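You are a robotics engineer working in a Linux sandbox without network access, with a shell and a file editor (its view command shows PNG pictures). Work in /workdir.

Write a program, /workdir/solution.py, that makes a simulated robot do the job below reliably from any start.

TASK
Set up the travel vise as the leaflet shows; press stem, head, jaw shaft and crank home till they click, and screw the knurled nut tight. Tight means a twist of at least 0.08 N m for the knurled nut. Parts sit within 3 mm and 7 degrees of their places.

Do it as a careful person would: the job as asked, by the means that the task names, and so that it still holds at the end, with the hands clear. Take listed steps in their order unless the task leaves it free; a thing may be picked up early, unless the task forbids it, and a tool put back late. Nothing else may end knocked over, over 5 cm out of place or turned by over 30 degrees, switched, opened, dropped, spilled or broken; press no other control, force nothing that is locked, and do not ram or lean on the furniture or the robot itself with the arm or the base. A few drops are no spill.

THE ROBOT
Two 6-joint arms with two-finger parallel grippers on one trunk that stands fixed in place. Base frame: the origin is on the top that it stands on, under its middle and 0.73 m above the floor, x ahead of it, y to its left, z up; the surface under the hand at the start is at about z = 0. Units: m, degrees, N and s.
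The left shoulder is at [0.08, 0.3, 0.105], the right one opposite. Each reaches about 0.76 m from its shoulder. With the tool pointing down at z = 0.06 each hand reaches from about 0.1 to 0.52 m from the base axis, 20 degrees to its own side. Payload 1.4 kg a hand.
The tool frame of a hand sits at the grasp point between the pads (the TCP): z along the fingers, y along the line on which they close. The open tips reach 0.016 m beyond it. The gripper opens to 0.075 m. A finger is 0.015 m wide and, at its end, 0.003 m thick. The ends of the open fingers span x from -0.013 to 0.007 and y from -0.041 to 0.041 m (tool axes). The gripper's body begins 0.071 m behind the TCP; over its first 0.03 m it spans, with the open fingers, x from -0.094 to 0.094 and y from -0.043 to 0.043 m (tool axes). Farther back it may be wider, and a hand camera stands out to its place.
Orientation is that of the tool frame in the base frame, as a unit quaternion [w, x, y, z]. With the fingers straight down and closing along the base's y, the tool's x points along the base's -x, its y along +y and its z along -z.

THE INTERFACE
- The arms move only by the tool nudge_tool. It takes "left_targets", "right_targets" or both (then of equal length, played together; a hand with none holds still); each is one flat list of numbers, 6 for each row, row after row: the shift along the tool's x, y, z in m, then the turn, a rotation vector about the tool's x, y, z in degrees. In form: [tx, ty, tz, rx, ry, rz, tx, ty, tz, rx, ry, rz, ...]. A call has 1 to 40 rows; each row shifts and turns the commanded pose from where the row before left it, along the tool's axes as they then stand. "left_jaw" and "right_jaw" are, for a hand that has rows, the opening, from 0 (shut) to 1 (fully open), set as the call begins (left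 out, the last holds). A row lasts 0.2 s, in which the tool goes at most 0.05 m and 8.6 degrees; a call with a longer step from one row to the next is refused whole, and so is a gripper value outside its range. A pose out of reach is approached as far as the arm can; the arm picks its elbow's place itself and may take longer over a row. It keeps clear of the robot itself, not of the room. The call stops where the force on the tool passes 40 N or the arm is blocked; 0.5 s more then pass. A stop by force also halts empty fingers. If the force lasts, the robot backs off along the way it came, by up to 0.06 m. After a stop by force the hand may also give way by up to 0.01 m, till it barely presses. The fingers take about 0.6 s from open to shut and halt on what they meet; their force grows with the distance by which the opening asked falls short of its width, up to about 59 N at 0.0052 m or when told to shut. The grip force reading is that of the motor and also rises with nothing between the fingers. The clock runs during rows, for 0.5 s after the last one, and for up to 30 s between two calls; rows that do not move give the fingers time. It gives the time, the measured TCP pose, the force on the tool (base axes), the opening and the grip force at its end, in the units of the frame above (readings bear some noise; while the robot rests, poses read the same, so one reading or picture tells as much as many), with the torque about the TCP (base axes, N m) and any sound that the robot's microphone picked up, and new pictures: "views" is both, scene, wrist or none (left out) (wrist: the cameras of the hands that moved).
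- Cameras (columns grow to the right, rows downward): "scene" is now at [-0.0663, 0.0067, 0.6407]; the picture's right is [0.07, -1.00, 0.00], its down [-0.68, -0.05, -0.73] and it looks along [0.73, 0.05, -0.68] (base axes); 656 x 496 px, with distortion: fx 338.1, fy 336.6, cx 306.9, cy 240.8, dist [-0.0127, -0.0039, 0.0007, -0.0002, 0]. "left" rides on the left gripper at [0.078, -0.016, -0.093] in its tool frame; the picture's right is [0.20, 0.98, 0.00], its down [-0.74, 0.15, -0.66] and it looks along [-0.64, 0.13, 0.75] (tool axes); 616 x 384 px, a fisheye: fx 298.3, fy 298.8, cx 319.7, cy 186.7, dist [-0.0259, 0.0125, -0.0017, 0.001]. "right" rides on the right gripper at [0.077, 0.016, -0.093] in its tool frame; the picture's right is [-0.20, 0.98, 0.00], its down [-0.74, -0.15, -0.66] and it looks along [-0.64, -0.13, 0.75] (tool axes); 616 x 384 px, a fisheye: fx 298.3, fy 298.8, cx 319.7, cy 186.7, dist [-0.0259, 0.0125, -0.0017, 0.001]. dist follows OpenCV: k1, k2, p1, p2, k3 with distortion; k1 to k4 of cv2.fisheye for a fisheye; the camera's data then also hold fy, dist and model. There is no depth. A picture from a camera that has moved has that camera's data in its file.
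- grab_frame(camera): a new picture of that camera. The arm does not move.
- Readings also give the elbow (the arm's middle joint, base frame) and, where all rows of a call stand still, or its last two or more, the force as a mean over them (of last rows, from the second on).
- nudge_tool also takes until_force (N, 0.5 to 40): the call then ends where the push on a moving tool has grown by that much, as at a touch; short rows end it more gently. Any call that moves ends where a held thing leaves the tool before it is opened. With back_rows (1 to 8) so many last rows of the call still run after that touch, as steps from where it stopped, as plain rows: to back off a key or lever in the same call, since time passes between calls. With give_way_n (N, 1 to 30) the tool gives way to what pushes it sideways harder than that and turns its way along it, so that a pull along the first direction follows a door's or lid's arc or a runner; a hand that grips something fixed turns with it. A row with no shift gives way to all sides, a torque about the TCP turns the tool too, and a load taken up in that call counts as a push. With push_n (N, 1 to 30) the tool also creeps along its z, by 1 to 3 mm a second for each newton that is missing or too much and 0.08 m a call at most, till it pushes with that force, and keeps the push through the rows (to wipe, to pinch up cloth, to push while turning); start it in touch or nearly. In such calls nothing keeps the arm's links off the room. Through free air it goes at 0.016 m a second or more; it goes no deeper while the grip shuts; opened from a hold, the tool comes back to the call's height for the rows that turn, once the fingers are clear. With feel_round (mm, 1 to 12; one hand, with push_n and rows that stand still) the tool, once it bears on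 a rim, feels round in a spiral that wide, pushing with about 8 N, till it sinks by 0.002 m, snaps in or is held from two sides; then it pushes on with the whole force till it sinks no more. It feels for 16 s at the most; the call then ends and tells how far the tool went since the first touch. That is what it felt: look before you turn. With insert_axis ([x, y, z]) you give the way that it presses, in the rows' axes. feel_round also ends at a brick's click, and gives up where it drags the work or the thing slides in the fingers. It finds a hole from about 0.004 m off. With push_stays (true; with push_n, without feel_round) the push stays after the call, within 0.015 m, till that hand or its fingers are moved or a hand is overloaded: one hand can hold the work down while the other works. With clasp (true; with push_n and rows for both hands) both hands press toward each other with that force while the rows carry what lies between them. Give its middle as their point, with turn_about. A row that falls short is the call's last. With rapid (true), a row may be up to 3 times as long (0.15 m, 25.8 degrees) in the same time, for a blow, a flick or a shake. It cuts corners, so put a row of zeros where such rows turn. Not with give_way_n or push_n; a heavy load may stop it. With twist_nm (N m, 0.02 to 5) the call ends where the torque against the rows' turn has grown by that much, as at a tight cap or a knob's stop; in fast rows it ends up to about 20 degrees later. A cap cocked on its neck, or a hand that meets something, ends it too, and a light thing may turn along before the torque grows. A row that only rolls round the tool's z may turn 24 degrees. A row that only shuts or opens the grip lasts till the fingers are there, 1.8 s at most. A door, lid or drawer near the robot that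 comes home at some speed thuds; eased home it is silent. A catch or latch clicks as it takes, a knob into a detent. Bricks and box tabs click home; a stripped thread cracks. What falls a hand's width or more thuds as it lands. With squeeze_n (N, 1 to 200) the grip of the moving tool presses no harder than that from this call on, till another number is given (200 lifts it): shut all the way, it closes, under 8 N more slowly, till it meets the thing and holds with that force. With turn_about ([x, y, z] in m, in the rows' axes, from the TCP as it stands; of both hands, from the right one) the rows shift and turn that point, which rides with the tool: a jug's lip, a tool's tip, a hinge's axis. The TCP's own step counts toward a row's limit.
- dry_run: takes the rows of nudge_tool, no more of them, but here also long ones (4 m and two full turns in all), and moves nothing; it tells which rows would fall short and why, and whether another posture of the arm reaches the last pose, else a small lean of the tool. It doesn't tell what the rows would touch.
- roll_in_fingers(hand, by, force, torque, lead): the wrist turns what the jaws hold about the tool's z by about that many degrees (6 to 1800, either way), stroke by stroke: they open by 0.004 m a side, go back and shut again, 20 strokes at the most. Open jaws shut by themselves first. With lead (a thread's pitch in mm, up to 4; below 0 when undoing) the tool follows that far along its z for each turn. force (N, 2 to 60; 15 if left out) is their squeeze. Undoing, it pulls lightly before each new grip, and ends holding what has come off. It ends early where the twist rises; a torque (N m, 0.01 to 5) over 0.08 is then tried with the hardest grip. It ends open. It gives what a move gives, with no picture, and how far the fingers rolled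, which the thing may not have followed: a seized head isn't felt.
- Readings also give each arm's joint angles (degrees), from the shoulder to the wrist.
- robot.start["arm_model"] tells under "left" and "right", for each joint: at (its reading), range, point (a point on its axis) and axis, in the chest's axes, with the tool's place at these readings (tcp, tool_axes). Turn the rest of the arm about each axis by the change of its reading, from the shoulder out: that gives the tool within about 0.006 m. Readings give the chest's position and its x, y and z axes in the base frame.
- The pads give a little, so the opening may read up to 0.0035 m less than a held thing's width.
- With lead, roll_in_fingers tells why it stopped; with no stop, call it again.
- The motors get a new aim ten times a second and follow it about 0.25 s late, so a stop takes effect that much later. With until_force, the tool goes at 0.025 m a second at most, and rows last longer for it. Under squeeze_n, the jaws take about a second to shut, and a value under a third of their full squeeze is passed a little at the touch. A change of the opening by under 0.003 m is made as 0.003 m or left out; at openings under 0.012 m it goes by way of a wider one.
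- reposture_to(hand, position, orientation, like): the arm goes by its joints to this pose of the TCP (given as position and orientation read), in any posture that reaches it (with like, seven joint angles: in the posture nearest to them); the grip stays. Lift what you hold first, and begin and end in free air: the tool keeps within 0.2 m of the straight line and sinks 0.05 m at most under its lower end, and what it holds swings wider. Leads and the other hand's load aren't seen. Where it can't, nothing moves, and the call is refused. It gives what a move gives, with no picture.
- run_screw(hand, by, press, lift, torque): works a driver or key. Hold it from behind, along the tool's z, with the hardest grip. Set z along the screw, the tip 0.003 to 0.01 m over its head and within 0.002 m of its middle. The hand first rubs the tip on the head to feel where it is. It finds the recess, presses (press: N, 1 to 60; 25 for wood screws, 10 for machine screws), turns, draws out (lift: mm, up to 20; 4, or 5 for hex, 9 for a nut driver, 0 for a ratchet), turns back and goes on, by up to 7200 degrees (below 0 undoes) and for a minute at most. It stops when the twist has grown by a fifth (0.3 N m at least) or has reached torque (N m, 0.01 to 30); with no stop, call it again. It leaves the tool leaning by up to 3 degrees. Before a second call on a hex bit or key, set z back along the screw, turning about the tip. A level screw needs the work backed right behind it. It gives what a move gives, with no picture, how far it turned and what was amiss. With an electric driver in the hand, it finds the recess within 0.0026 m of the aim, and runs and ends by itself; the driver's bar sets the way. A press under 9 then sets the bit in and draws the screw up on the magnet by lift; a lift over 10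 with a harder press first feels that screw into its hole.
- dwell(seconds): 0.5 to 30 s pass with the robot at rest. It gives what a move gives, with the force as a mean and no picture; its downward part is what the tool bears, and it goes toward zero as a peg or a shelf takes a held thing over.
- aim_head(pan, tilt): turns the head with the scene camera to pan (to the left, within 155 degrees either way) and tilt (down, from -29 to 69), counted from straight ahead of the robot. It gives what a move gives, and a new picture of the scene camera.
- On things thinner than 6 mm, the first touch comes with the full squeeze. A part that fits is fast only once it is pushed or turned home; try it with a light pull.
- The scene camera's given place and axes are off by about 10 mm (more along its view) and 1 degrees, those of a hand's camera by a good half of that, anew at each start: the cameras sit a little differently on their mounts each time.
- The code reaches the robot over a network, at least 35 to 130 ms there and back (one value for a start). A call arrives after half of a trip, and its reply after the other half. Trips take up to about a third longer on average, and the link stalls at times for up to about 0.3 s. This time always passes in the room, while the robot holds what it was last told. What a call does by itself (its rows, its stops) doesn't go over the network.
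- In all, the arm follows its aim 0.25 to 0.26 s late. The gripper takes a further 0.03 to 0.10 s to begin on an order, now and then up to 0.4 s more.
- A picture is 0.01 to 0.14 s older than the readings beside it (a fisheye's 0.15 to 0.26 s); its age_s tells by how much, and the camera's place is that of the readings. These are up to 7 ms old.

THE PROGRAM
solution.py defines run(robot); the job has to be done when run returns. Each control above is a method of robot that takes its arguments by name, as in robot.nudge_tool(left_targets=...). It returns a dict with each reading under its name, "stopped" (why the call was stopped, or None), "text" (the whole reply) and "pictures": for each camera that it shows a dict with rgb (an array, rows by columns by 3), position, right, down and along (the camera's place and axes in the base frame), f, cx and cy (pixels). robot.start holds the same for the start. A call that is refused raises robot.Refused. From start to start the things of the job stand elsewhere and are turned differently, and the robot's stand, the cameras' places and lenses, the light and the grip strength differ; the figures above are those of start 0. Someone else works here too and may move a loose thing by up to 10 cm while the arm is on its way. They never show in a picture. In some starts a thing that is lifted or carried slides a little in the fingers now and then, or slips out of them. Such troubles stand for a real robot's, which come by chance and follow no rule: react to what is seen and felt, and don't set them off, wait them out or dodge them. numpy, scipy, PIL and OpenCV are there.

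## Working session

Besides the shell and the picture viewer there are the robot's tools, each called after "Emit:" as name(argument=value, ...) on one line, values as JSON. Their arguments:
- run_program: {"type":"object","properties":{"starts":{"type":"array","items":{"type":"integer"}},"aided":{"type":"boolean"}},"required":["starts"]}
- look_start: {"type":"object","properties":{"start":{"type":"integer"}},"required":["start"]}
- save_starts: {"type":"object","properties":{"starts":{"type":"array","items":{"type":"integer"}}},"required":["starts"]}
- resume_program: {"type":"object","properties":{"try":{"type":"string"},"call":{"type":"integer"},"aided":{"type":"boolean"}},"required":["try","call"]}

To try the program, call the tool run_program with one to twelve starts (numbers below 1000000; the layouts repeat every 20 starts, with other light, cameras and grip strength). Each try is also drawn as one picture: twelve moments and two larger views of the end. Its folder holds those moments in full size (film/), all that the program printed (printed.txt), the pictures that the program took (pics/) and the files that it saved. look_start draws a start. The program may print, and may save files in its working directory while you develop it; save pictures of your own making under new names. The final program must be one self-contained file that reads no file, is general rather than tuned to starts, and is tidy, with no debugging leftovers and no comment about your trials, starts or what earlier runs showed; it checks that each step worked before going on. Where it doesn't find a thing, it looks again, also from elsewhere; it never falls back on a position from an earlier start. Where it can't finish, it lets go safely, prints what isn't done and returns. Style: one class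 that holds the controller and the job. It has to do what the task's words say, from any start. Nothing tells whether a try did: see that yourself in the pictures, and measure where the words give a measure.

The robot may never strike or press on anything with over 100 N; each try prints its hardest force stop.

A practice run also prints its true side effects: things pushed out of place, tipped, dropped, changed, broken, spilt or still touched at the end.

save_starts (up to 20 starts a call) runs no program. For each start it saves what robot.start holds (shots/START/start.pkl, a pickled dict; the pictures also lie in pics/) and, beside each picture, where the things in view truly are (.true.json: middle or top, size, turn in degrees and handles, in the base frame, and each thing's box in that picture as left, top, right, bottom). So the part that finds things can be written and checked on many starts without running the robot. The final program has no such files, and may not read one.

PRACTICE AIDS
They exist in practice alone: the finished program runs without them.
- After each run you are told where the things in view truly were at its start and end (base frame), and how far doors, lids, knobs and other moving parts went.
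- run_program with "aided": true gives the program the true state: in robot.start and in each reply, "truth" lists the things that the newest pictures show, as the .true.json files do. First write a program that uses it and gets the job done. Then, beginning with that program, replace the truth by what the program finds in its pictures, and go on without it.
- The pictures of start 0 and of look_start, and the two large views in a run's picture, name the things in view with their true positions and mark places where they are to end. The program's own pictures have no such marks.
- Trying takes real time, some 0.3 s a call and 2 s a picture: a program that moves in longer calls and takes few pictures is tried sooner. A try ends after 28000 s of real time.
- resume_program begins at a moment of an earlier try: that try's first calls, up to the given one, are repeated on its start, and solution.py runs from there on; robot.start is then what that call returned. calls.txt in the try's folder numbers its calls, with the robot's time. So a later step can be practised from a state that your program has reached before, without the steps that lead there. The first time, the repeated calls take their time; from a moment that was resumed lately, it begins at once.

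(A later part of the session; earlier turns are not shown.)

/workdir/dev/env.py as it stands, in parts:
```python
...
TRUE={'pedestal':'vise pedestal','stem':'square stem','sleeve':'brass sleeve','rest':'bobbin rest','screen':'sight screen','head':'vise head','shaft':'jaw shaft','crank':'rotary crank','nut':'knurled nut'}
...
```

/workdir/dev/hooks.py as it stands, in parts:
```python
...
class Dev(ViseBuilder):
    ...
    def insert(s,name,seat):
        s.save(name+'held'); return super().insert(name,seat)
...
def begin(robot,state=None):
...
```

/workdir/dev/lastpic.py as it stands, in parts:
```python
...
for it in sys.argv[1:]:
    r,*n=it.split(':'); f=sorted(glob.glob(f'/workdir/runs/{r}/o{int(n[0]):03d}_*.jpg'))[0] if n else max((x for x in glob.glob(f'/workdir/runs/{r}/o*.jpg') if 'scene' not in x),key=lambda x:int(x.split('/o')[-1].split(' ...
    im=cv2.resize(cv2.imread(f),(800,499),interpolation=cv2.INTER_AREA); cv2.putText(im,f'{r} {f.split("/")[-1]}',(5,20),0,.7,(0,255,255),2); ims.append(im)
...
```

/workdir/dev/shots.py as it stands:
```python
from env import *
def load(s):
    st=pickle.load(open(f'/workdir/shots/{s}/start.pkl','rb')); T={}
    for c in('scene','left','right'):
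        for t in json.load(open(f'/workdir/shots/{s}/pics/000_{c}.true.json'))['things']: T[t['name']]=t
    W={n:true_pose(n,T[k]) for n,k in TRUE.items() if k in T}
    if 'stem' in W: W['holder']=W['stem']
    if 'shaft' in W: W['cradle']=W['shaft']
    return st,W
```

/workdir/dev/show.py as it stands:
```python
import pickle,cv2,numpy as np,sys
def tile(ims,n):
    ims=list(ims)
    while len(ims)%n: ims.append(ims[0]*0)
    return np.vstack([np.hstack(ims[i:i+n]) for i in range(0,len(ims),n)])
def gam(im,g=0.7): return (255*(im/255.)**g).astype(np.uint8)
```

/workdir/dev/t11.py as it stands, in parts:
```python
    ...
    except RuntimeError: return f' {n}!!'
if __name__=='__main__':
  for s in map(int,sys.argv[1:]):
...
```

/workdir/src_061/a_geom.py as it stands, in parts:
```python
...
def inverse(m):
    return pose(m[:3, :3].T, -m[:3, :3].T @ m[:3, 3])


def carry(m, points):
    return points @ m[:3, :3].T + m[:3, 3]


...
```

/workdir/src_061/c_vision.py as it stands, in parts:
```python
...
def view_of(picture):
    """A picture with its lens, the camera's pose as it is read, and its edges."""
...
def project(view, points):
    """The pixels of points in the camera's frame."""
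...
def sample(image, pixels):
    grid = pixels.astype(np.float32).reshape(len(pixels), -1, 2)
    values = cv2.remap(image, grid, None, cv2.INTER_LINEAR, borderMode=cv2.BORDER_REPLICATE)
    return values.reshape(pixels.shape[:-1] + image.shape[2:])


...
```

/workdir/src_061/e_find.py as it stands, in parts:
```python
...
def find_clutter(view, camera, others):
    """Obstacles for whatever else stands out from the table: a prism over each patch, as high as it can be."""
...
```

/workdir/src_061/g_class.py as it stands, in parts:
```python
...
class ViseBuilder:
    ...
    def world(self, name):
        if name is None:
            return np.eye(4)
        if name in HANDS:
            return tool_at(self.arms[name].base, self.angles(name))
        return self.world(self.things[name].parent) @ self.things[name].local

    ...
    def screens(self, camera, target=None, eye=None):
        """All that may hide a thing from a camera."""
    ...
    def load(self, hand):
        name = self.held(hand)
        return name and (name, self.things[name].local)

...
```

```bash
cd /workdir && sed -n 1,125p runs/062_start141/log.txt | cut -c1-220
```

```text
 spot 2 scene pedestal True pede 88 d0.5,0.1 at [125.0, -6.1, 16.0] yaw -89.8 err [-14.0, 9.9, 0.0] tyaw -90.0 tilt 0 7.9s
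 spot 2 scene screen True scre 78 d0.6,0.3 at [322.9, -279.1, 32.6] yaw -5.2 err [-12.1, 14.9, -0.4] tyaw -4.0 tilt 0 1.6s
 spot 2 scene rest True rest 80 at [199.8, -173.2, 22.0] yaw -19.0 err [-12.2, 11.8, -1.0] tyaw -19.0 tilt 0 2.6s
 spot 2 scene shaft True shaf 68 at [240.6, 30.5, 24.0] yaw -91.5 err [-14.4, 10.5, 0.0] tyaw 90.0 tilt 90 9.9s
 spot 2 scene stem True stem 68 d1.1,0.5 at [415.9, 229.9, 60.0] yaw -88.1 err [-19.1, 9.9, 0.0] tyaw -90.0 tilt 0 3.6s
 spot 2 scene head True head 55 d0.5,0.8 at [386.9, -104.8, 11.0] yaw -46.4 err [-12.1, 10.2, -0.0] tyaw -121.0 tilt 90 37.5s
 spot 2 scene crank True cran 66 at [278.0, 136.1, 8.3] yaw 134.9 err [-17.0, 9.1, 0.3] tyaw 48.0 tilt 90 9.9s
 spot 2 scene sleeve True slee 63 at [187.5, 300.8, 18.0] yaw 74.3 err [-17.5, 7.8, -0.0] tyaw 168.0 tilt 0 0.3s
 spot 2 scene nut True nut 88 at [240.1, -93.9, 6.8] yaw 0.8 err [-13.9, 12.1, -0.2] tyaw -123.0 tilt 0 0.3s
STEP overview True at [125.1, -6.3, 16.0] yaw -89.8 err [-13.9, 9.7, 0.0] tyaw -90.0 tilt 0
== checkpoint overview call 2 t 4.6 offs [[0.0, 0.0, 0.0, 0.0, 0.0, 0.0], [0.0, 0.0, 0.0, 0.0, 0.0, 0.0]]
 look 4 r   
 spot 4 right rest True rest 84 d0.9,1.8 at [219.5, -197.9, 22.0] yaw -19.5 err [7.5, -12.9, -1.0] tyaw -19.0 tilt 0 1.1s
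PLAN rest right grip 16 seat None cost 3.0 open 46 q [58.0, -25.0, 147.0, 53.0, 109.0, 76.0] -> [56.0, 33.0, 86.0, 43.0, 99.0, 25.0] [315.0, 68.0, 0.0] [0. 0. 1.] 0.8s
 look 7 r rest 82 d6.7,1.3  
PLAN rest right grip 16 seat None cost 3.0 open 46 q [57.0, -21.0, 145.0, 50.0, 109.0, 73.0] -> [52.0, 24.0, 99.0, 38.0, 97.0, 21.0] [315.0, 18.0, 0.0] [0. 0. 1.] 0.4s
 look 11 r rest 84  
 look 14 r rest 82  
 jaw 22 right 0 -> 21.2 59.2
 look 24 r rest 79 d0.7,0.6  
 look 27 r rest 80 d0.5,0.1  
 look 38 r rest 83 d3.0,0.5  
 look 40 r rest 63 d3.1,0.2  
 spot 40 right nut True nut 91 d0.8,0.9 at [274.5, -107.0, 6.8] yaw -3.6 err [20.5, -1.0, -0.2] tyaw -123.0 tilt 0 0.1s
PLAN nut left grip 16 seat None cost 4.1 open 42 q [-61.0, 36.0, 80.0, 46.0, 101.0, 31.0] -> [-38.0, 41.0, 73.0, 54.0, 106.0, 50.0] [420.0, -0.0, 0.0] [0. 0. 1.] 3.4s
 look 46 l nut 84 d22.1,4.4  
 look 48 l nut 85 d2.8,1.8  
 settle 49 55 [-0.1, -0.1, -0.2, -1.1, -0.1, -3.5]
 jaw 56 left 0 -> 16.8 59.3
 look 58 l nut 87  
 look 65 l nut 90; rest 88 d9.6,3.6  
 look 75 l nut 87 d5.6,0.5; rest 87 d1.3,0.3  
 look 77 r   
 spot 77 right pedestal True pede 87 d25.1,0.5 at [147.0, -15.8, 16.0] yaw -89.2 err [8.0, 0.2, 0.0] tyaw -90.0 tilt 0 0.3s
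PLAN pedestal right grip 26 seat 0 cost 0.0 open 42 q [68.0, 20.0, 104.0, 56.0, 90.0, 67.0] -> [56.0, 11.0, 116.0, 54.0, 90.0, 42.0] [185.0, -60.0, 0.0] [0. 0. 1.] 0.1s
 look 81 r pede 84 d3.0,0.3; rest 78  
 look 83 r pede 83 d0.6,0.1; rest 75 d0.7,0.1  
 jaw 91 right 0 -> 31.0 59.3
 look 93 r pede 82; rest 61 d1.7,0.2  
 look 101 r pede 79  
 look 114 r pede 83 d1.0,0.1  
STEP set_pedestal True at [194.2, -92.5, 16.0] yaw -76.2 err [13.2, 1.5, 0.0] tyaw -77.0 tilt 0
== checkpoint set_pedestal call 114 t 148.2 offs [[1.9, 0.0, -0.2, -0.5, -0.6, -1.4], [0.6, 0.0, -0.8, -2.8, 0.6, -0.4]]
 look 116 l   
 spot 116 left stem True stem 72 d12.7,1.0 at [438.3, 232.2, 59.8] yaw -88.2 err [3.3, 12.2, -0.2] tyaw -90.0 tilt 0 0.2s
PLAN stem left grip 51 seat 1 cost 0.0 open 34 q [-12.0, 7.0, 110.0, 34.0, 83.0, -12.0] -> [-70.0, 6.0, 110.0, 35.0, 93.0, 6.0] [186.0, -58.0, 10.0] [0. 0. 1.] 0.0s
 look 120 l stem 80 d3.1,0.6; rest 66 d5.5,1.2  
 look 123 l stem 78 d1.1,0.3; rest 66 d1.0,0.2  
 jaw 131 left 0 -> 9.0 58.9
 look 133 l stem 77 d1.4,9.0; rest 62 d1.6,0.2  
== checkpoint stemheld call 133 t 167.1 offs [[2.4, -0.0, 0.3, -1.0, 1.2, -1.0], [0.6, 0.1, -0.8, -2.9, 0.5, -0.2]]
 look 141 l stem 71 d1.7,0.9; pede 88 d8.4,1.1; rest 86 d4.3,0.7  
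 look 142 r pede 76 d2.3,0.6; stem 81 d0.2,0.8  
 look 147 l stem 71 d6.1,4.6; pede 87 d1.1,0.2; rest 83  
 look 148 r pede 77; stem 80 d2.1,1.6  
 look 151 l stem 77; pede 89 d2.1,0.3; rest 85 d0.6,0.1  
 look 152 r pede 74; stem 71 d0.8,0.6  
 look 155 l stem 81; pede 89 d0.5,0.1; rest 83  
 look 156 r pede 74; stem 79 d4.0,5.6  
  170 feed 22.8 21.5/1N 21.5/0N 21.5/2N 21.4/2N 21.6/2N at 21.6 side [-1.5, -0.0] rot [1.1, -1.4, -1.7]
  194 seek  at 16.8 side [0.1, -4.5] rot [-2.3, -0.9, -1.1]
  194 feed  at 16.8 side [0.1, -4.5] rot [-2.3, -0.9, -1.1]
 look 195 l stem 70 d4.7,5.2; pede 85 d4.4,0.6; rest 86 d0.6,0.1  
 settle 197 203 [0.1, 3.8, -0.0, 17.6, -1.3, -2.1]
 look 204 l stem 71 d9.9,8.7; pede 79 d6.6,0.9; rest 85  
 look 205 r pede 76 d13.0,0.9; stem 62 d4.9,1.9  
 settle 205 211 [-0.1, -5.7, -0.2, -26.8, -0.2, -7.0]
 look 212 l stem 78 d1.7,2.9; pede 78 d8.1,5.5; rest 83 d5.7,0.7  
 look 213 r pede 64 d10.1,0.3; stem 75 d9.4,1.8  
 look 217 l stem 75 d6.1,5.9; pede 88 d2.0,0.4; rest 78  
 look 218 r pede 66; stem 73 d1.5,1.3  
 look 223 l stem 74 d0.1,1.3; pede 85 d0.5,0.2; rest 79  
 look 224 r pede 67; stem 74  
  236 feed 22.5 22.2/1N 22.3/0N 22.0/1N 21.8/2N 22.0/2N at 22.0 side [-0.7, 0.0] rot [1.4, -1.5, -1.9]
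  245 seek  at 15.5 side [-0.7, -0.9] rot [-0.5, -0.9, -1.4]
  245 feed  at 15.5 side [-0.7, -0.9] rot [-0.5, -0.9, -1.4]
 look 246 l stem 78; pede 80 d1.2,0.2; rest 84  
  253 feed 11.4 11.1 11.0/1N 10.8/2N 10.7/3N 10.6/3N at 10.6 side [1.4, 1.3] rot [-1.0, 0.4, 0.7]
 look 258 l stem 78 d2.1,1.2; pede 81 d1.3,0.2; rest 76 d0.6,0.1  
  258 left True at 2.6 side [-0.1, 0.1] rot [-0.2, -1.4, 0.3]
PLAN stem left grip 87 seat 0 cost 0.0 open 34 q [-72.0, -2.0, 118.0, 34.0, 90.0, -2.0] -> [-72.0, -1.0, 116.0, 35.0, 89.0, -1.0] [170.0, -31.0, 11.0] [-0.01 -0.    1.  ] 0.0s
 look 262 l stem 74 d1.2,0.7; pede 81; rest 77  
 look 265 l stem 80 d1.1,0.5; pede 79; rest 79  
 jaw 272 left 0 -> 9.0 58.9
 look 273 l stem 74 d1.2,0.3; pede 79 d1.0,0.2; rest 86 d0.5,0.1  
== checkpoint stemheld call 273 t 312.5 offs [[2.0, -0.2, 0.8, -1.1, 1.0, -1.0], [0.6, 0.2, -0.8, -2.7, 0.3, -0.5]]
  275 feed 2.5 2.4/1N at 2.4 side [-0.3, -0.7] rot [-0.0, -0.5, -0.2]
   # 281 nudge_tool None heard: snap
  282 press 1.6/6N 1.4/8N 1.0/10N 0.8/12N 0.5/14N -1.1/16N 1.5 at 1.5 side [-0.7, 0.5] rot [-0.1, 0.0, -0.1]
 look 287 l stem 81 d1.1,1.2; pede 81; rest 78 d0.7,0.2  
  287 left True at -0.5 side [0.1, 0.1] rot [-0.3, 0.7, -0.8]
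STEP stem True at [170.6, -31.4, 66.0] yaw -71.2 err [11.6, -5.4, 0.0] tyaw -162.0 tilt 0
== checkpoint stem call 287 t 327.8 offs [[2.0, -0.2, 0.8, -1.1, 1.0, -1.0], [0.6, 0.2, -0.8, -2.7, 0.3, -0.5]]
 look 289 l   
 spot 289 left sleeve True slee 80 d1.6,1.3 at [206.4, 295.0, 18.0] yaw -3.1 err [1.4, 2.0, -0.0] tyaw 168.0 tilt 0 0.1s
PLAN sleeve left grip 808 seat 1 cost 0.0 open 46 q [-9.0, -29.0, 146.0, 59.0, 70.0, -80.0] -> [-71.0, 9.0, 108.0, 43.0, 95.0, 14.0] [170.0, -31.0, 33.0] [ 0.   -0.01  1.  ] 0.0s
 look 293 l slee 84 d2.6,2.8  
 look 295 l slee 83 d0.4,1.4  
 jaw 298 left 0 -> 20.9 59.4
 look 300 l slee 84 d0.5,0.4  
== checkpoint sleeveheld call 300 t 344.7 offs [[2.0, 0.2, 0.3, -0.6, 1.1, -1.0], [0.6, 0.2, -0.8, -2.6, 0.3, -0.4]]
 high sleeve 213 3
 look 309 l slee 79; pede 85 d1.9,0.3; rest 87 d1.8,0.2; stem 62 d2.6,1.9  
 look 312 l slee 80; pede 86 d0.6,0.1; rest 88 d0.9,0.1; stem 63  
  321 feed 91.8 91.9/1N 91.8/2N 91.7/2N at 91.7 side [-0.5, 0.3] rot [1.4, -1.4, -2.0]
  349 seek  at 83.3 side [0.8, -3.8] rot [-2.1, 1.9, 2.2]
  349 feed  at 83.3 side [0.8, -3.8] rot [-2.1, 1.9, 2.2]
 look 350 l slee 80; pede 85 d1.4,0.2; rest 89 d1.6,0.3; stem 72  
  402 feed 79.2 75.8 73.1 .. 7.5/1N 7.3/1N 6.0/2N 4.8/1N 4.5/1N 2.0/2N 1.1/1N 1.0/1N 0.8/2N at 0.8 side [-0.5, 0.3] rot [0.3, 0.3, 0.1]
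 look 408 l slee 71 d1.7,1.4; pede 83 d1.5,0.3; rest 89; stem 71  
  408 left True at -1.8 side [0.1, -0.3] rot [0.3, 0.9, 0.4]
STEP sleeve True at [169.3, -30.4, 49.0] yaw -70.1 err [10.3, -4.4, -1.0] tyaw 16.0 tilt 0
== checkpoint sleeve call 408 t 463.5 offs [[2.1, 0.2, 0.3, -0.6, 1.3, -0.8], [0.6, 0.2, -0.8, -2.6, 0.3, -0.4]]
PLAN rest left grip 16 seat 0 cost 0.0 open 38 q [-51.0, 24.0, 99.0, 54.0, 71.0, -81.0] -> [-72.0, 8.0, 104.0, 48.0, 90.0, -1.0] [170.0, -30.0, 69.0] [-0.01 -0.    1.  ] 0.0s
 look 412 l rest 84 d1.7,0.3; nut 92 d0.8,0.2  
 look 414 l rest 82; nut 93  
 jaw 417 left 0 -> 21.2 59.3
 look 419 l rest 83 d1.3,0.7; nut 93 d0.7,0.1  
== checkpoint restheld call 419 t 479.3 offs [[2.2, 0.2, 0.2, -0.5, 1.6, -0.7], [0.6, 0.2, -0.9, -2.6, 0.3, -0.4]]
 look 425 l rest 72; pede 88 d1.0,0.2; stem 71 d0.8,0.6; slee 69 d2.2,1.9  
 look 428 l rest 74; pede 90; stem 74; slee 67  
  442 feed 54.2 54.2/1N 54.0/2N 54.4/2N at 54.4 side [0.5, -0.4] rot [0.6, -1.9, -1.5]
  449 seek  at 51.5 side [-1.1, 0.0] rot [-0.4, 1.0, 2.6]
  450 feed 46.8 at 46.8 side [-1.0, 0.2] rot [-0.2, 1.1, 0.3]
 look 451 l rest 75; pede 87 d0.5,0.1; stem 67; slee 67  
```

```bash
cd /workdir && sed -n 1,70p runs/062_start118/log.txt | cut -c1-240; ls runs/062_start118/film
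```

```text
 spot 2 scene pedestal True pede 88 d2.1,0.1 at [424.9, -344.9, 16.0] yaw -105.7 err [-13.1, 11.1, -0.0] tyaw -107.0 tilt 0 3.2s
 spot 2 scene screen True scre 77 d0.6,0.5 at [406.5, -538.6, 32.6] yaw -177.1 err [-8.5, 12.4, -0.4] tyaw -178.0 tilt 0 2.5s
 spot 2 scene rest False None  1.8s
 spot 2 scene shaft True shaf 61 at [293.2, -321.1, 24.0] yaw -89.7 err [-11.8, 8.9, -0.0] tyaw 90.0 tilt 90 11.9s
 spot 2 scene stem True stem 67 at [465.8, -120.1, 60.0] yaw -91.2 err [-19.2, 9.9, 0.0] tyaw -90.0 tilt 0 2.6s
 spot 2 scene head True head 74 at [377.6, -139.7, 11.0] yaw -15.9 err [-17.4, 8.3, -0.0] tyaw 163.0 tilt 90 23.2s
 spot 2 scene crank True cran 73 at [300.4, -207.9, 8.3] yaw 52.5 err [-16.6, 7.1, 0.3] tyaw -39.0 tilt 90 18.3s
 spot 2 scene sleeve True slee 69 d0.1,1.6 at [341.8, -83.2, 18.0] yaw -7.6 err [-19.2, 6.8, -0.0] tyaw -112.0 tilt 0 0.9s
 spot 2 scene nut True nut 85 d0.1,1.0 at [451.4, -195.2, 6.8] yaw -3.8 err [-18.6, 10.8, -0.2] tyaw -112.0 tilt 0 0.4s
STEP overview True at [424.5, -345.4, 16.0] yaw -105.7 err [-13.5, 10.6, -0.0] tyaw -107.0 tilt 0
== checkpoint overview call 2 t 5.1 offs [[0.0, 0.0, 0.0, 0.0, 0.0, 0.0], [0.0, 0.0, 0.0, 0.0, 0.0, 0.0]]
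 spot 3 scene rest False None  0.8s
 spot 4 scene rest False None  1.2s
 look 6 l   
 spot 6 left rest False None  0.5s
 look 8 l   
 spot 8 left rest False None  0.7s
 look 10 l   
 spot 10 left rest True rest 62 d2.8,0.8 at [170.6, -438.8, 22.0] yaw -99.8 err [-24.4, -3.8, -1.0] tyaw -97.0 tilt 0 0.5s
 look 12 r   
 spot 12 right rest True rest 78 d23.7,1.5 at [194.3, -436.9, 22.0] yaw -98.5 err [-0.7, -1.9, -1.0] tyaw -97.0 tilt 0 0.4s
 look 14 r   
 spot 14 right crank True cran 82 d20.9,2.8 at [311.4, -214.1, 8.0] yaw 49.4 err [-5.6, 0.9, -0.0] tyaw -39.0 tilt 90 0.8s
PLAN crank right grip 215 seat None cost 10.6 open 72 q [8.0, -16.0, 149.0, 16.0, 65.0, -34.0] -> [66.0, 62.0, 41.0, 78.0, 70.0, 89.0] [181.0, 210.0, 5.0] [-0.87 -0.5   0.06] 2.7s
 look 18 r cran 83 d1.4,0.9  
 look 20 r cran 83 d1.5,0.5  
 jaw 28 right 0 -> 46.9 51.4
 look 30 r cran 75  
 route right 3 3.1s
 look 40 r cran 69  
 settle 40 46 [-0.2, 0.3, 0.0, 2.2, -0.1, -3.1]
 look 52 r cran 72 d10.2,1.6  
 route right 3 2.9s
 look 54 r   
 spot 54 right pedestal True pede 86 d3.4,2.6 at [437.5, -350.0, 16.0] yaw -107.9 err [-0.5, 6.0, -0.0] tyaw -107.0 tilt 0 0.5s
PLAN pedestal right grip 24 seat 0 cost 0.0 open 42 q [-2.0, 20.0, 104.0, 37.0, 95.0, 15.0] -> [66.0, -2.0, 129.0, 41.0, 106.0, 50.0] [185.0, -60.0, 0.0] [ 0. -0.  1.] 0.0s
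 settle 55 58 [0.3, 0.5, 0.1, 2.3, -1.2, 1.9]
 look 59 r pede 78 d2.8,0.6  
 look 62 r pede 76 d0.9,0.3  
 jaw 70 right 0 -> 30.7 51.7
 look 72 r pede 66 d4.5,5.1  
   # 73 nudge_tool stopped in row 4 (right hand): the held thing left the tool; the commanded pose is now the measured one stopped in row 4 (right hand): the held thing left the tool; the commanded pose is now the measured one
TROUBLE 73 stopped in row 4 (right hand): the held thing left the tool; the commanded pose is now the measured one drive < follow < follow < travel < put < set_pedestal
== checkpoint t73 call 73 t 134.6 offs [[0.2, -0.0, -0.1, -0.5, -0.8, -2.2], [1.2, -0.0, -0.3, -0.4, 0.6, -0.5]]
 spot 76 scene pedestal True pede 89 d5.1,0.3 at [436.6, -350.9, 12.3] yaw -106.2 err [6.6, 4.1, -3.7] tyaw -108.0 tilt 0 0.9s
 look 78 r   
 spot 78 right pedestal True pede 79 d6.2,1.8 at [436.4, -347.8, 16.6] yaw -106.9 err [6.4, 7.2, 0.6] tyaw -108.0 tilt 0 0.7s
PLAN pedestal right grip 26 seat 0 cost 0.5 open 46 q [-4.0, 39.0, 75.0, 68.0, 89.0, 13.0] -> [56.0, 11.0, 116.0, 54.0, 90.0, 42.0] [185.0, -60.0, 0.0] [0. 0. 1.] 0.0s
 look 81 r pede 87 d3.1,0.6  
 look 84 r pede 84  
 jaw 92 right 0 -> 30.9 51.7
 look 94 r pede 84 d1.2,1.7  
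 look 98 r pede 73  
 look 110 r   
 spot 110 right pedestal True pede 86 d1.6,1.4 at [195.3, -91.5, 17.5] yaw -76.0 err [-1.7, 1.5, 1.5] tyaw -77.0 tilt 0 0.6s
STEP set_pedestal True at [195.3, -91.5, 17.5] yaw -76.0 err [-1.7, 1.5, 1.5] tyaw -77.0 tilt 0
== checkpoint set_pedestal call 110 t 181.4 offs [[0.2, -0.0, -0.1, -0.5, -0.7, -2.3], [1.3, -0.0, -0.2, -0.7, 0.9, -1.0]]
 look 112 r   
 spot 112 right stem True stem 63 at [487.6, -122.5, 60.0] yaw 89.0 err [2.6, 7.5, -0.0] tyaw -90.0 tilt 0 0.3s
PLAN stem right grip 15 seat 1 cost 0.0 open 34 q [25.0, 26.0, 85.0, 42.0, 103.0, 23.0] -> [53.0, -11.0, 124.0, 47.0, 66.0, -46.0] [187.0, -57.0, 12.0] [ 0.02 -0.01  1.  ] 0.0s
 look 116 r stem 77 d2.1,0.3  
 look 118 r stem 70 d0.8,0.1  
 jaw 126 right 0 -> 9.1 51.4
 look 128 r stem 75 d0.4,0.8  
== checkpoint stemheld call 128 t 203.5 offs [[0.2, -0.0, -0.1, -0.5, -0.7, -2.3], [1.4, 0.0, -0.2, -0.7, 1.1, -0.9]]
 look 133 r stem 81; pede 88 d0.9,0.4  
 look 134 l pede 81 d3.4,0.5; stem 82 d1.4,0.8  
 look 140 r stem 77; pede 86  
 look 141 l pede 81 d0.6,0.3; stem 83 d0.5,0.3  
  149 feed 19.9 18.1 15.7 at 15.7 side [-0.4, -0.3] rot [0.0, 0.2, -0.2]
00_0s.png
01_59s.png
02_121s.png
03_167s.png
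04_266s.png
05_424s.png
06_663s.png
07_809s.png
08_996s.png
09_1165s.png
10_1389s.png
11_1699s.png
```

View /workdir/runs/062_start118/film.png

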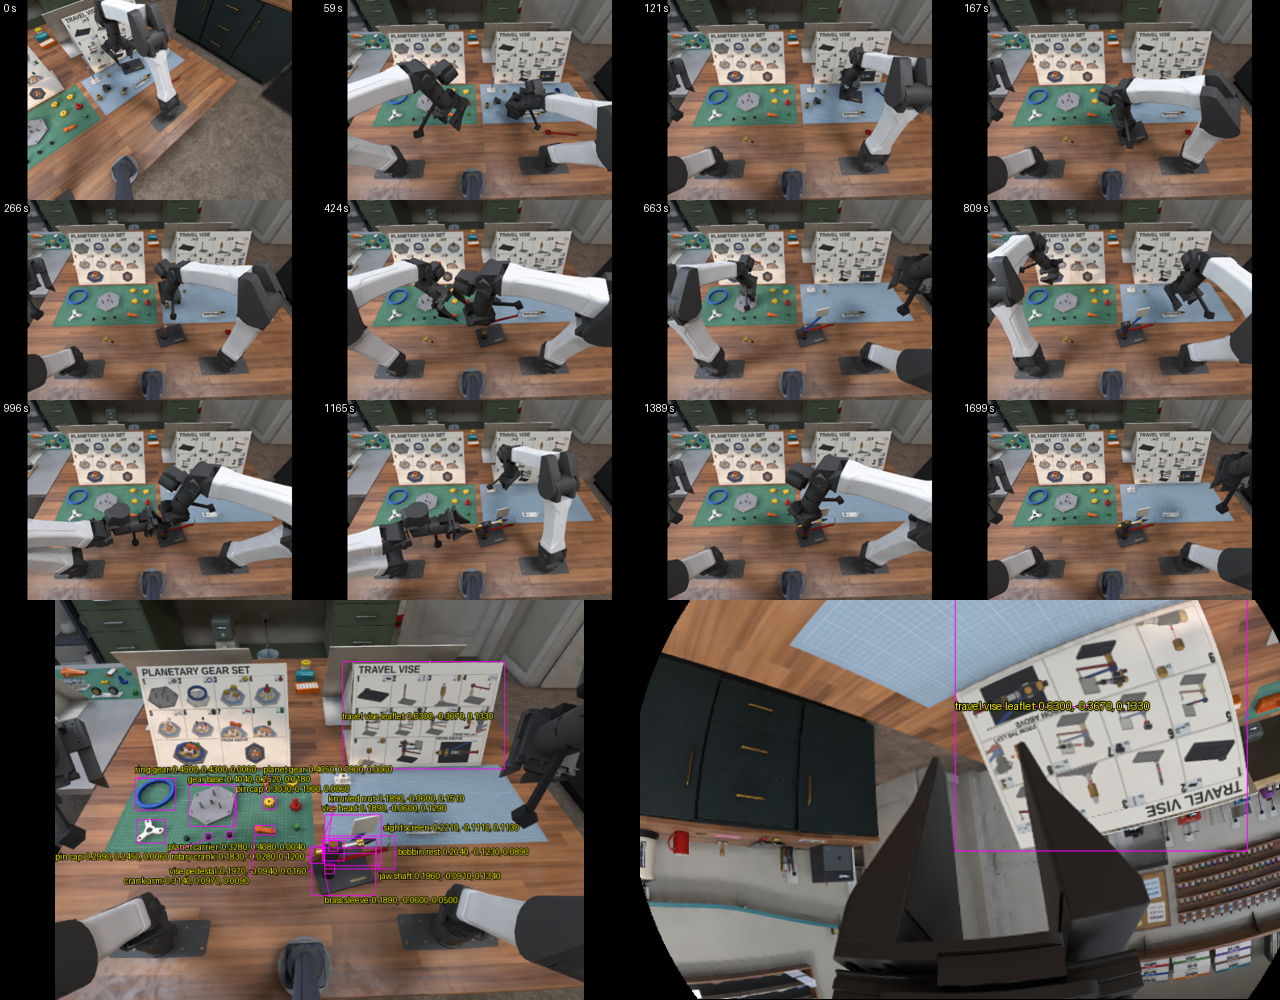

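```bash
cd /workdir && grep -n "PLAN\|STEP\|TROUBLE\|PERCH\|checkpoint\|spot" runs/062_start118/log.txt | sed -n 30,100p | cut -c1-250
```

```text
59: spot 112 right stem True stem 63 at [487.6, -122.5, 60.0] yaw 89.0 err [2.6, 7.5, -0.0] tyaw -90.0 tilt 0 0.3s
60:PLAN stem right grip 15 seat 1 cost 0.0 open 34 q [25.0, 26.0, 85.0, 42.0, 103.0, 23.0] -> [53.0, -11.0, 124.0, 47.0, 66.0, -46.0] [187.0, -57.0, 12.0] [ 0.02 -0.01  1.  ] 0.0s
65:== checkpoint stemheld call 128 t 203.5 offs [[0.2, -0.0, -0.1, -0.5, -0.7, -2.3], [1.4, 0.0, -0.2, -0.7, 1.1, -0.9]]
77:STEP stem True at [188.2, -56.6, 66.7] yaw -75.6 err [0.2, 2.4, 0.7] tyaw 13.0 tilt 0
78:== checkpoint stem call 168 t 257.9 offs [[0.2, -0.6, 0.3, -0.5, -1.3, -1.7], [1.2, 0.0, -0.2, -0.6, 1.1, -1.0]]
80: spot 170 right sleeve True slee 85 d0.6,0.6 at [362.2, -88.8, 18.0] yaw 67.7 err [1.2, 1.2, -0.0] tyaw -112.0 tilt 0 0.1s
81:PLAN sleeve right grip 160 seat 2 cost 0.0 open 46 q [36.0, 16.0, 108.0, 38.0, 99.0, 27.0] -> [63.0, -7.0, 125.0, 43.0, 95.0, 18.0] [188.0, -58.0, 33.0] [0.01 0.01 1.  ] 0.1s
86:== checkpoint sleeveheld call 183 t 276.6 offs [[0.2, -0.8, 0.2, -0.4, -1.5, -1.6], [1.3, 0.0, -0.3, -0.6, 1.1, -1.3]]
96:STEP sleeve True at [188.1, -57.7, 50.3] yaw -75.4 err [0.1, 1.3, 0.3] tyaw -76.0 tilt 0
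97:== checkpoint sleeve call 243 t 346.5 offs [[0.3, -0.7, 0.2, -0.4, -1.4, -1.4], [1.3, -0.1, -0.2, -0.6, 1.1, -1.3]]
98:PLAN rest NONE
104: spot 273 right rest True rest 84 d2.4,0.4 at [371.2, -247.6, 20.6] yaw -59.4 err [4.2, 5.4, -2.4] tyaw -61.0 tilt 0 0.8s
105:PLAN rest right grip 53 seat 0 cost 0.1 open 46 q [24.0, 11.0, 117.0, 54.0, 80.0, -97.0] -> [63.0, 1.0, 111.0, 61.0, 83.0, -40.0] [189.0, -58.0, 69.0] [-0.01 -0.01  1.  ] 0.1s
110:== checkpoint restheld call 289 t 411.1 offs [[0.3, -0.8, 0.2, -0.4, -1.5, -1.5], [1.2, -0.1, -0.2, -0.8, 1.0, -1.4]]
120:STEP rest True at [204.3, -119.3, 90.5] yaw -76.1 err [1.3, 1.7, 1.5] tyaw -77.0 tilt 2
121:== checkpoint rest call 340 t 477.0 offs [[0.4, -0.8, 0.3, -0.2, -1.2, -1.4], [1.1, -0.1, -0.1, -0.8, 1.1, -1.4]]
123: spot 342 right screen True scre 78 d6.7,0.3 at [421.4, -552.2, 32.5] yaw -176.5 err [6.4, -1.2, -0.5] tyaw -178.0 tilt 0 0.5s
124:PLAN screen right grip 33 seat 0 cost 0.0 open 46 q [-30.0, 40.0, 75.0, 49.0, 79.0, -32.0] -> [59.0, -6.0, 115.0, 57.0, 75.0, -44.0] [189.0, -58.0, 83.0] [-0.01 -0.01  1.  ] 0.1s
130:== checkpoint screenheld call 358 t 499.7 offs [[0.4, -0.8, 0.4, -0.2, -1.1, -1.5], [1.1, -0.1, -0.2, -0.7, 1.0, -1.5]]
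140:STEP screen True at [222.7, -110.2, 113.1] yaw -75.9 err [3.7, -0.2, 0.1] tyaw -77.0 tilt 2
141:== checkpoint screen call 396 t 552.7 offs [[0.5, -0.7, 0.6, -0.6, -0.7, -1.7], [0.9, -0.1, -0.2, -0.7, 1.0, -1.5]]
143: spot 398 right head True head 75 d1.0,0.1 at [396.2, -146.8, 11.0] yaw 164.1 err [1.2, 1.2, -0.0] tyaw 163.0 tilt 90 0.9s
144:PLAN head right grip 79 seat None cost 10.8 open 65 q [23.0, 20.0, 105.0, 43.0, 75.0, -50.0] -> [15.0, 13.0, 113.0, 48.0, 71.0, -74.0] [372.0, -195.0, 11.0] [0. 1. 0.] 1.2s
151:PLAN head left grip 131 seat None cost 7.3 open 65 q [-53.0, 52.0, 60.0, 35.0, 112.0, 29.0] -> [8.0, 30.0, 103.0, 53.0, 130.0, -80.0] [419.0, 200.0, 29.0] [0.   0.17 0.98] 1.0s
160:PLAN head left grip 16 seat 0 cost 0.0 open 46 q [-15.0, 14.0, 109.0, 37.0, 85.0, -13.0] -> [-70.0, 15.0, 83.0, 62.0, 93.0, 6.0] [190.0, -60.0, 135.0] [-0.   -0.01  1.  ] 0.0s
166:== checkpoint headheld call 476 t 664.5 offs [[0.2, 0.0, 0.6, -1.3, -0.1, -2.0], [0.7, -0.2, -0.0, -0.6, 1.0, -1.6]]
176:STEP head True at [192.6, -62.1, 128.1] yaw -76.9 err [4.6, -3.1, -0.9] tyaw -77.0 tilt 1
177:== checkpoint head call 530 t 724.6 offs [[-0.0, 0.2, 0.1, -1.1, -0.2, -2.1], [0.6, -0.2, -0.0, -0.6, 1.1, -1.6]]
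179: spot 532 right shaft True shaf 60 d1.2,1.0 at [307.2, -329.6, 24.0] yaw -89.9 err [2.2, 0.4, -0.0] tyaw 90.0 tilt 90 0.3s
180:PLAN shaft right grip 30 seat 0 cost 1.0 open 38 q [-13.0, -0.0, 124.0, 60.0, 70.0, -104.0] -> [52.0, -11.0, 109.0, 70.0, 75.0, -50.0] [197.0, -82.0, 133.0] [ 0.01 -0.01  1.  ] 0.0s
185:TROUBLE 548 stopped in row 6 (right hand): the held thing left the tool; the commanded pose is now the measured one drive < glide < pick < fetch < mount
186:== checkpoint t548 call 548 t 748.0 offs [[-0.0, 0.2, 0.1, -1.1, -0.2, -2.1], [0.6, -0.2, -0.1, -0.6, 1.1, -1.6]]
188: spot 554 scene shaft False None  0.5s
189: spot 555 scene shaft True shaf 56 d2.5,0.7 at [523.8, 272.9, 8.7] yaw 94.3 err [218.8, 600.9, -15.3] tyaw 117.0 tilt 90 3.7s
191: spot 557 left shaft False None at [523.8, 272.9, 8.7] yaw 94.3 err [218.8, 600.9, -15.3] tyaw 117.0 tilt 90 0.1s
192: spot 557 left shaft False None at [523.8, 272.9, 8.7] yaw 94.3 err [218.8, 600.9, -15.3] tyaw 117.0 tilt 90 0.0s
194: spot 559 left shaft False None at [523.8, 272.9, 8.7] yaw 94.3 err [218.8, 600.9, -15.3] tyaw 117.0 tilt 90 0.0s
195: spot 559 left shaft False None at [523.8, 272.9, 8.7] yaw 94.3 err [218.8, 600.9, -15.3] tyaw 117.0 tilt 90 0.5s
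197: spot 561 right shaft True shaf 59 d0.2,1.7 at [320.7, -334.7, 9.1] yaw -91.4 err [15.7, -6.7, -14.9] tyaw 117.0 tilt 90 1.7s
199: spot 563 right shaft False None at [320.7, -334.7, 9.1] yaw -91.4 err [15.7, -6.7, -14.9] tyaw 117.0 tilt 90 0.6s
200: spot 563 right shaft False None at [320.7, -334.7, 9.1] yaw -91.4 err [15.7, -6.7, -14.9] tyaw 117.0 tilt 90 0.5s
202: spot 565 right shaft True shaf 60 d1.6,0.7 at [307.6, -330.6, 22.4] yaw -88.2 err [2.6, -2.6, -1.6] tyaw 117.0 tilt 90 0.6s
207:PERCH 571 shaft True at [311.2, -332.4, 18.4] yaw -91.1 err [6.2, -4.4, -5.6] tyaw 117.0 tilt 90 [ 0.06 -0.59 -0.81]
208:PLAN shaft NONE
214: spot 604 right shaft True shaf 61 d2.5,1.0 at [307.5, -330.2, 22.7] yaw -89.1 err [3.5, -2.2, -1.3] tyaw 90.0 tilt 90 0.6s
218:PERCH 608 shaft False at [307.7, -330.1, 22.1] yaw -89.0 err [3.7, -2.1, -1.9] tyaw 90.0 tilt 90 [ 0.01 -0.    1.  ]
219:PLAN shaft right grip 52 seat 2 cost 1.9 open 38 q [-20.0, -26.0, 151.0, 33.0, 62.0, -111.0] -> [52.0, -12.0, 110.0, 69.0, 75.0, -48.0] [196.0, -81.0, 133.0] [ 0.   -0.5   0.87] 0.1s
224:== checkpoint shaftheld call 621 t 886.0 offs [[0.0, 0.2, 0.1, -1.0, -0.2, -2.1], [0.6, -0.1, -0.1, -0.7, 1.2, -1.5]]
252:STEP shaft True at [199.4, -90.7, 132.9] yaw -76.9 err [4.4, -0.7, -1.1] tyaw -167.0 tilt 90
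253:== checkpoint shaft call 726 t 1014.3 offs [[0.0, 0.1, 0.5, -1.4, -0.2, -2.2], [0.6, -0.1, -0.1, -0.6, 1.3, -1.4]]
254:PLAN crank left grip 10 seat 0 cost 0.3 open 44 q [-9.0, -20.0, 148.0, 55.0, 99.0, -73.0] -> [-62.0, -28.0, 160.0, -31.0, 105.0, 3.0] [188.0, -40.0, 133.0] [0. 0. 1.] 0.1s
260:== checkpoint crankheld call 740 t 1034.9 offs [[0.0, 0.1, 0.4, -1.3, -0.3, -2.1], [0.5, -0.0, -0.2, -0.6, 1.2, -1.4]]
284:STEP crank True at [185.5, -27.9, 119.1] yaw -75.4 err [3.5, 0.1, -1.9] tyaw 39.0 tilt 89
285:== checkpoint crank call 828 t 1144.2 offs [[0.1, 0.0, 0.6, -1.5, -0.2, -2.2], [0.4, 0.0, -0.2, -0.6, 1.2, -1.4]]
287: spot 830 right nut True nut 85 d4.1,1.8 at [471.8, -205.6, 6.8] yaw -2.0 err [1.8, 0.4, -0.2] tyaw -112.0 tilt 0 0.1s
288:PLAN nut right grip 232 seat 6 cost 0.7 open 42 q [15.0, 32.0, 88.0, 51.0, 108.0, 61.0] -> [62.0, -9.0, 104.0, 65.0, 92.0, 4.0] [193.0, -61.0, 144.0] [-0.   -0.01  1.  ] 0.2s
293:== checkpoint nutheld call 846 t 1164.6 offs [[0.1, 0.0, 0.5, -1.5, -0.2, -2.2], [0.4, 0.0, -0.2, -0.6, 1.2, -1.5]]
295:TROUBLE 848 stopped in row 6 (right hand): the held thing left the tool; the commanded pose is now the measured one drive < follow < follow < travel < insert < insert < mount
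296:== checkpoint t848 call 848 t 1175.5 offs [[0.1, 0.0, 0.5, -1.5, -0.2, -2.2], [0.4, 0.0, -0.2, -0.6, 1.2, -1.5]]
298: spot 853 scene nut True nut 81 d0.0,0.9 at [449.3, -137.0, 9.0] yaw -35.0 err [-3.7, -2.0, 2.0] tyaw 137.0 tilt 180 0.6s
300: spot 855 right nut True nut 89 d1.3,0.4 at [456.3, -134.4, 6.3] yaw 174.2 err [3.3, 0.6, -0.7] tyaw 137.0 tilt 180 0.3s
303:PLAN nut right grip 968 seat None cost 20.9 open 34 q [19.0, 16.0, 118.0, 8.0, 77.0, -17.0] -> [15.0, 25.0, 110.0, 54.0, 61.0, 73.0] [323.0, -106.0, 13.0] [ 0.94  0.   -0.34] 2.3s
310: spot 893 right nut True nut 86 d4.4,0.6 at [323.2, -103.0, 9.4] yaw 170.6 err [1.2, -0.0, 0.4] tyaw 30.0 tilt 90 0.3s
313:PLAN nut right grip 227 seat None cost 9.7 open 34 q [54.0, 27.0, 102.0, 59.0, 108.0, -65.0] -> [4.0, 16.0, 113.0, 35.0, 53.0, -66.0] [419.0, -205.0, 5.0] [-0.35  0.35  0.87] 2.6s
320: spot 934 right nut True nut 86 d1.2,0.5 at [418.1, -206.7, 6.3] yaw -1.0 err [4.1, 0.3, -0.7] tyaw -18.0 tilt 0 0.2s
323:PLAN nut right grip 88 seat 5 cost 1.1 open 42 q [17.0, 25.0, 97.0, 59.0, 110.0, 92.0] -> [62.0, -9.0, 104.0, 65.0, 93.0, 5.0] [191.0, -61.0, 144.0] [-0.01 -0.01  1.  ] 0.2s
328:== checkpoint nutheld call 947 t 1309.7 offs [[0.1, -0.0, 0.6, -1.5, -0.2, -2.2], [0.5, 0.1, -0.3, -0.6, 1.2, -1.4]]
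339:STEP nut True at [193.0, -61.4, 151.2] yaw -78.0 err [4.0, -1.4, 0.2] tyaw 112.0 tilt 0
340:== checkpoint nut call 1195 t 1694.9 offs [[0.1, 0.0, 0.5, -1.4, -0.2, -2.2], [0.4, 0.1, -0.3, -0.6, 1.2, -1.4]]
341:STEP clear_hands True at [199.5, -96.3, 16.7] yaw -77.0 err [2.5, -2.3, 0.7] tyaw -77.0 tilt 0
342:== checkpoint clear_hands call 1196 t 1699.0 offs [[0.1, 0.0, 0.5, -1.4, -0.2, -2.2], [0.4, 0.1, -0.3, -0.6, 1.2, -1.4]]
```

View /workdir/runs/062_start118/film/06_663s.png

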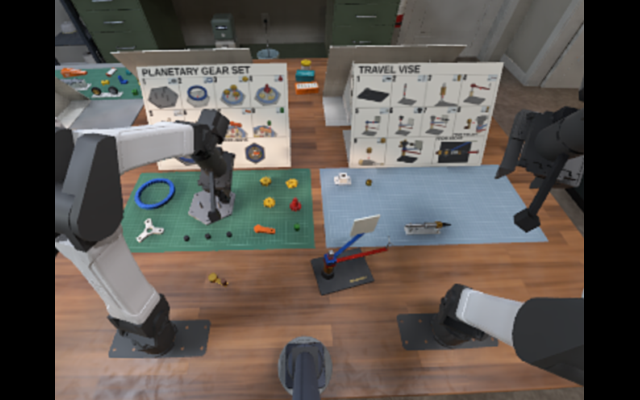

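```bash
cd /workdir && ls runs | tr '\n' ' '; echo; ls runs/062_start118/pics | head -8; ls dev | tr '\n' ' '; cat dev/env.py; grep -l find_clutter dev/*.py; df -h /workdir | tail -1
```

```text
002_start1 003_start0 004_start0 005_start0 005_start15 005_start7 005_start8 006_start0 007_start0 008_start0 009_start0 010_start0 011_start0 012_start0 013_start0 014_start0 015_start0 016_start0 017_start0 018_start0 019_start0 020_start0 021_start0 022_start0 023_start0 024_start0 025_start0 026_start0 027_start0 028_start0 029_start0 030_start0 031_start0 032_start0 033_start0 034_start0 035_start0 036_start0 037_start0 038_start0 039_start0 040_start0 041_start0 042_start0 043_start0 044_start0 045_start0 046_start1 046_start12 046_start15 047_start2 047_start3 047_start32 047_start4 047_start5 047_start6 048_start0 049_start0 050_start0 051_start1 051_start10 051_start11 051_start12 051_start13 051_start14 051_start15 051_start16 051_start17 051_start18 051_start19 051_start9 052_start20 052_start21 052_start22 052_start23 052_start24 052_start25 052_start26 052_start27 052_start28 052_start29 052_start33 052_start35 053_start0 053_start1 053_start2 053_start3 053_start4 053_start5 053_start6 053_start7 054_start48 054_start49 054_start50 054_start51 054_start52 054_start53 054_start54 054_start55 054_start56 054_start57 054_start58 054_start59 055_start0 056_start0 057_start49 058_start56 059_start51 060_start52 061_start100 061_start101 061_start102 061_start103 061_start104 061_start105 061_start106 061_start107 061_start108 061_start109 061_start110 061_start111 062_start100 062_start101 062_start112 062_start113 062_start114 062_start115 062_start116 062_start117 062_start118 062_start119 062_start121 062_start141 
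000_left.json
000_left.png
000_right.json
000_right.png
000_scene.json
000_scene.png
002_scene.json
002_scene.png
__pycache__ cam.py col.py cyc.py cycle.sh dims.py drop.sh ed.py env.py final.sh fing.py full.sh grid.py hooks.py kin.py last.sh lastpic.py lib0.py m.py mk.py mkm.py rdrop.sh shots.py show.py solution_061.py sum.py t1.py t10.py t11.py t12.py t13.py t14.py t15.py t16.py t17.py t18.py t19.py t2.py t20.py t21.py t22.py t23.py t24.py t25.py t26.py t27.py t28.py t29.py t3.py t30.py t31.py t32.py t33.py t34.py t35.py t36.py t37.py t38.py t4.py t40.py t41.py t42.py t43.py t44.py t45.py t46.py t47.py t48.py t49.py t5.py t6.py t7.py t8.py t9.py z.py import os; os.environ["OMP_NUM_THREADS"]=os.environ["OPENBLAS_NUM_THREADS"]="1"
import sys,pickle,json,time,glob; sys.path.insert(0,'/workdir/dev')
from show import tile,gam
SRC=''.join(open(f).read() for f in sorted(glob.glob('/workdir/src/[a-y]_*.py')))
_f=f'/tmp/src_{__import__("zlib").crc32(SRC.encode())}.py'; open(_f,'w').write(SRC); exec(compile(SRC,_f,'exec'))
np.set_printoptions(precision=2,suppress=True,linewidth=170)
def overlay(view,items,zoom=4,pad=12,size=None,g=.75,others=()):
    S=[outline(view,s,p,others) for s,p in items]; px=np.vstack([s.pixels for s in S])
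    if len(px)==0: return np.zeros((size[1],size[0],3),np.uint8) if size else None
    lo=px.min(0)-pad;hi=px.max(0)+pad
    if size: zoom=min(size[0]/(hi-lo)[0],size[1]/(hi-lo)[1],8); wh=np.array(size)
    else: wh=((hi-lo)*zoom).astype(int)
    c=(lo+hi)/2; sg=-1 if view.fisheye else 1
    A=np.c_[np.eye(2)*zoom*sg,wh/2-c*zoom*sg]
    im=cv2.warpAffine(gam(view.rgb[...,::-1],g),A,tuple(int(x) for x in wh),flags=cv2.INTER_CUBIC)
    for s in S:
        for p,o in zip(s.pixels,s.outer): cv2.circle(im,tuple(np.rint((A@np.r_[p,1])*16).astype(int)),14,(0,255,0) if o else (255,0,255),-1,cv2.LINE_AA,4)
    return im
TRUE={'pedestal':'vise pedestal','stem':'square stem','sleeve':'brass sleeve','rest':'bobbin rest','screen':'sight screen','head':'vise head','shaft':'jaw shaft','crank':'rotary crank','nut':'knurled nut'}
def true_pose(n,t):
    R=turn(Z,t['yaw'])
    if n=='head': R=R@turn(X,90)
    if n=='shaft': R=R@turn(Z,180)
    if n=='crank': R=R@turn(Z,90)@turn(X,-90)@turn(X,-7.1)
    return shift(t['centre'])@R@shift(-MODELS[n].middle)
dev/solution_061.py
dev/t20.py
/dev/vda        252G   24G   58G  30% /
```

```bash
cd /workdir && cat dev/t20.py; cat dev/show.py; ls runs/*/state_overview.pkl | wc -l; ls runs/*/pics/002_scene.png | wc -l; cat runs/062_start118/pics/002_scene.json; ls shots/18; python - <<'E'
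import json
for t in json.load(open('/workdir/shots/18/pics/000_scene.true.json')) if False else []: print(t)
E
ls shots/18/pics
```

```text
from shots import *
class R: pass
ims=[]
for s in map(int,sys.argv[1:]):
    st,W=load(s); r=R(); r.start=st; j=ViseBuilder(r)
    view=view_of(st['pictures']['scene']); j.attach(EYES['scene'], None, view.read, spread(0.5, [5, 5, 10]))
    for k, fit in enumerate(find_leaflets(view, view.read, j.screens('scene'))):
        world = view.read @ fit.place
        j.attach(f'leaflet {k}', None, shift(world[:3, 3] * [1, 1, 0]) @ turn(Z, heading(world)), spread([0.2, 0.5, 3], [30, 30, 1])); j.absorb(f'leaflet {k}', EYES['scene'], fit)
    for n in LOOKS: j.spot(view,'scene',n)
    t=time.time(); C=find_clutter(view,j.world(EYES['scene']),j.screens('scene')); print(s,len(C),time.time()-t,[n for n in LOOKS if n not in j.things])
    im=cv2.resize(view.rgb[...,::-1].astype(np.uint8),None,fx=1.5,fy=1.5,interpolation=cv2.INTER_CUBIC)
    for S,_,_ in C:
        p=project(view,carry(inverse(j.world(EYES['scene'])),S[0].corners))*1.5
        cv2.polylines(im,[cv2.convexHull(p.astype(np.int32))],True,(255,0,255),1)
    ims.append(im[150:630])
cv2.imwrite('/workdir/v/a.jpg',np.vstack([np.hstack(ims[i:i+2]) for i in range(0,len(ims),2)]))
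import pickle,cv2,numpy as np,sys
def tile(ims,n):
    ims=list(ims)
    while len(ims)%n: ims.append(ims[0]*0)
    return np.vstack([np.hstack(ims[i:i+n]) for i in range(0,len(ims),n)])
def gam(im,g=0.7): return (255*(im/255.)**g).astype(np.uint8)
68
70
{"position": [-0.0757, -0.0002, 0.6264], "right": [-0.0024, -1.0, 0.0], "down": [-0.7891, 0.0019, -0.6142], "along": [0.6142, -0.0015, -0.7891], "f": 335.5, "cx": 306.9, "cy": 240.8, "fy": 333.9, "dist": [-0.0127, -0.0039, 0.0007, -0.0002, 0], "model": "radial", "age_s": 0.095}pics
start.pkl
000_left.json
000_left.png
000_left.true.json
000_right.json
000_right.png
000_right.true.json
000_scene.json
000_scene.png
000_scene.true.json
```

```bash
cd /workdir && cat > dev/t50.py <<'E'
"""clutter check: top views of runs"""
import sys; sys.path.insert(0,'/workdir/dev')
from hooks import *
def load_run(d):
    j=begin(Record(start={},Refused=Exception),d+'/state_overview.pkl')
    p=json.load(open(d+'/pics/002_scene.json')); p['rgb']=cv2.imread(d+'/pics/002_scene.png')[...,::-1]
    return j,view_of(p)
def foreign(s):
    out={}
    for f in glob.glob(f'/workdir/shots/{s%20}/pics/*.true.json'):
        T=json.load(open(f)); T=T if isinstance(T,list) else T.get('things',T)
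        for t in T:
            if t['name'] not in TRUE.values() and 'leaflet' not in t['name']: out[t['name'],tuple(np.round(t['centre'],2))]=t
    return list(out.values())
if __name__=='__main__':
    ims=[]
    for r in sys.argv[1:]:
        d=glob.glob(f'/workdir/runs/{r}')[0]; s=int(d.split('start')[1]); j,view=load_run(d); cam=j.world(EYES['scene'])
        t=time.time(); C=find_clutter(view,cam,j.screens('scene')); dt=time.time()-t
        step=.0016; grid=np.stack(np.meshgrid(np.arange(.68,.05,-step),np.arange(.52,-.62,-step),[0],indexing='ij'),-1)[:,:,0]
        im=np.ascontiguousarray(sample(view.rgb,project(view,carry(inverse(cam),grid)))[...,::-1].astype(np.uint8))
        px=lambda p:np.c_[(.52-p[:,1])/step,(.68-p[:,0])/step].astype(np.int32)
        for S,_,_ in C: cv2.polylines(im,[cv2.convexHull(px(S[0].corners))],True,(255,0,255),1)
        cv2.putText(im,r,(5,385),0,.5,(255,255,255),1)
        print(r,len(C),f'{dt:.1f}s'); ims.append(im)
    cv2.imwrite('/workdir/v/a.jpg',tile(ims,2))
E
python dev/t50.py 062_start100 062_start101 052_start22 052_start23 052_start24 052_start25 052_start26 052_start27; python -c "
import json;print(json.load(open('/workdir/shots/18/pics/000_scene.true.json')))" | cut -c1-900
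```

```text
062_start100 9 0.4s
062_start101 7 0.4s
052_start22 7 0.4s
052_start23 9 0.4s
052_start24 7 0.4s
052_start25 9 0.4s
052_start26 9 0.4s
052_start27 8 0.4s
{'time_s': 0.0, 'things': [{'name': 'vise pedestal', 'centre': [0.438, -0.356, 0.016], 'size': [0.13, 0.09, 0.032], 'yaw': -107.0, 'tilt': 0, 'foot_top_z': [0.0, 0.032], 'box': [303, 207, 354, 237]}, {'name': 'brass sleeve', 'centre': [0.361, -0.09, 0.018], 'size': [0.022, 0.022, 0.036], 'yaw': -112.0, 'tilt': 0, 'foot_top_z': [0.0, 0.036], 'box': [240, 267, 251, 282]}, {'name': 'bobbin rest', 'centre': [0.195, -0.435, 0.023], 'size': [0.149, 0.025, 0.045], 'yaw': -97.0, 'tilt': 0, 'foot_top_z': [0.0, 0.046], 'box': [412, 253, 438, 275]}, {'name': 'sight screen', 'centre': [0.415, -0.551, 0.033], 'size': [0.133, 0.059, 0.066], 'yaw': -178.0, 'tilt': 0, 'foot_top_z': [0.0, 0.066]}, {'name': 'square stem', 'centre': [0.485, -0.13, 0.06], 'size': [0.01, 0.01, 0.112], 'yaw': -90.0, 'tilt': 0, 'foot_top_z': [0.004, 0.116], 'box': [235, 206, 246, 235]}, {'name': 'vise head', 'centre': [0.395, 
```

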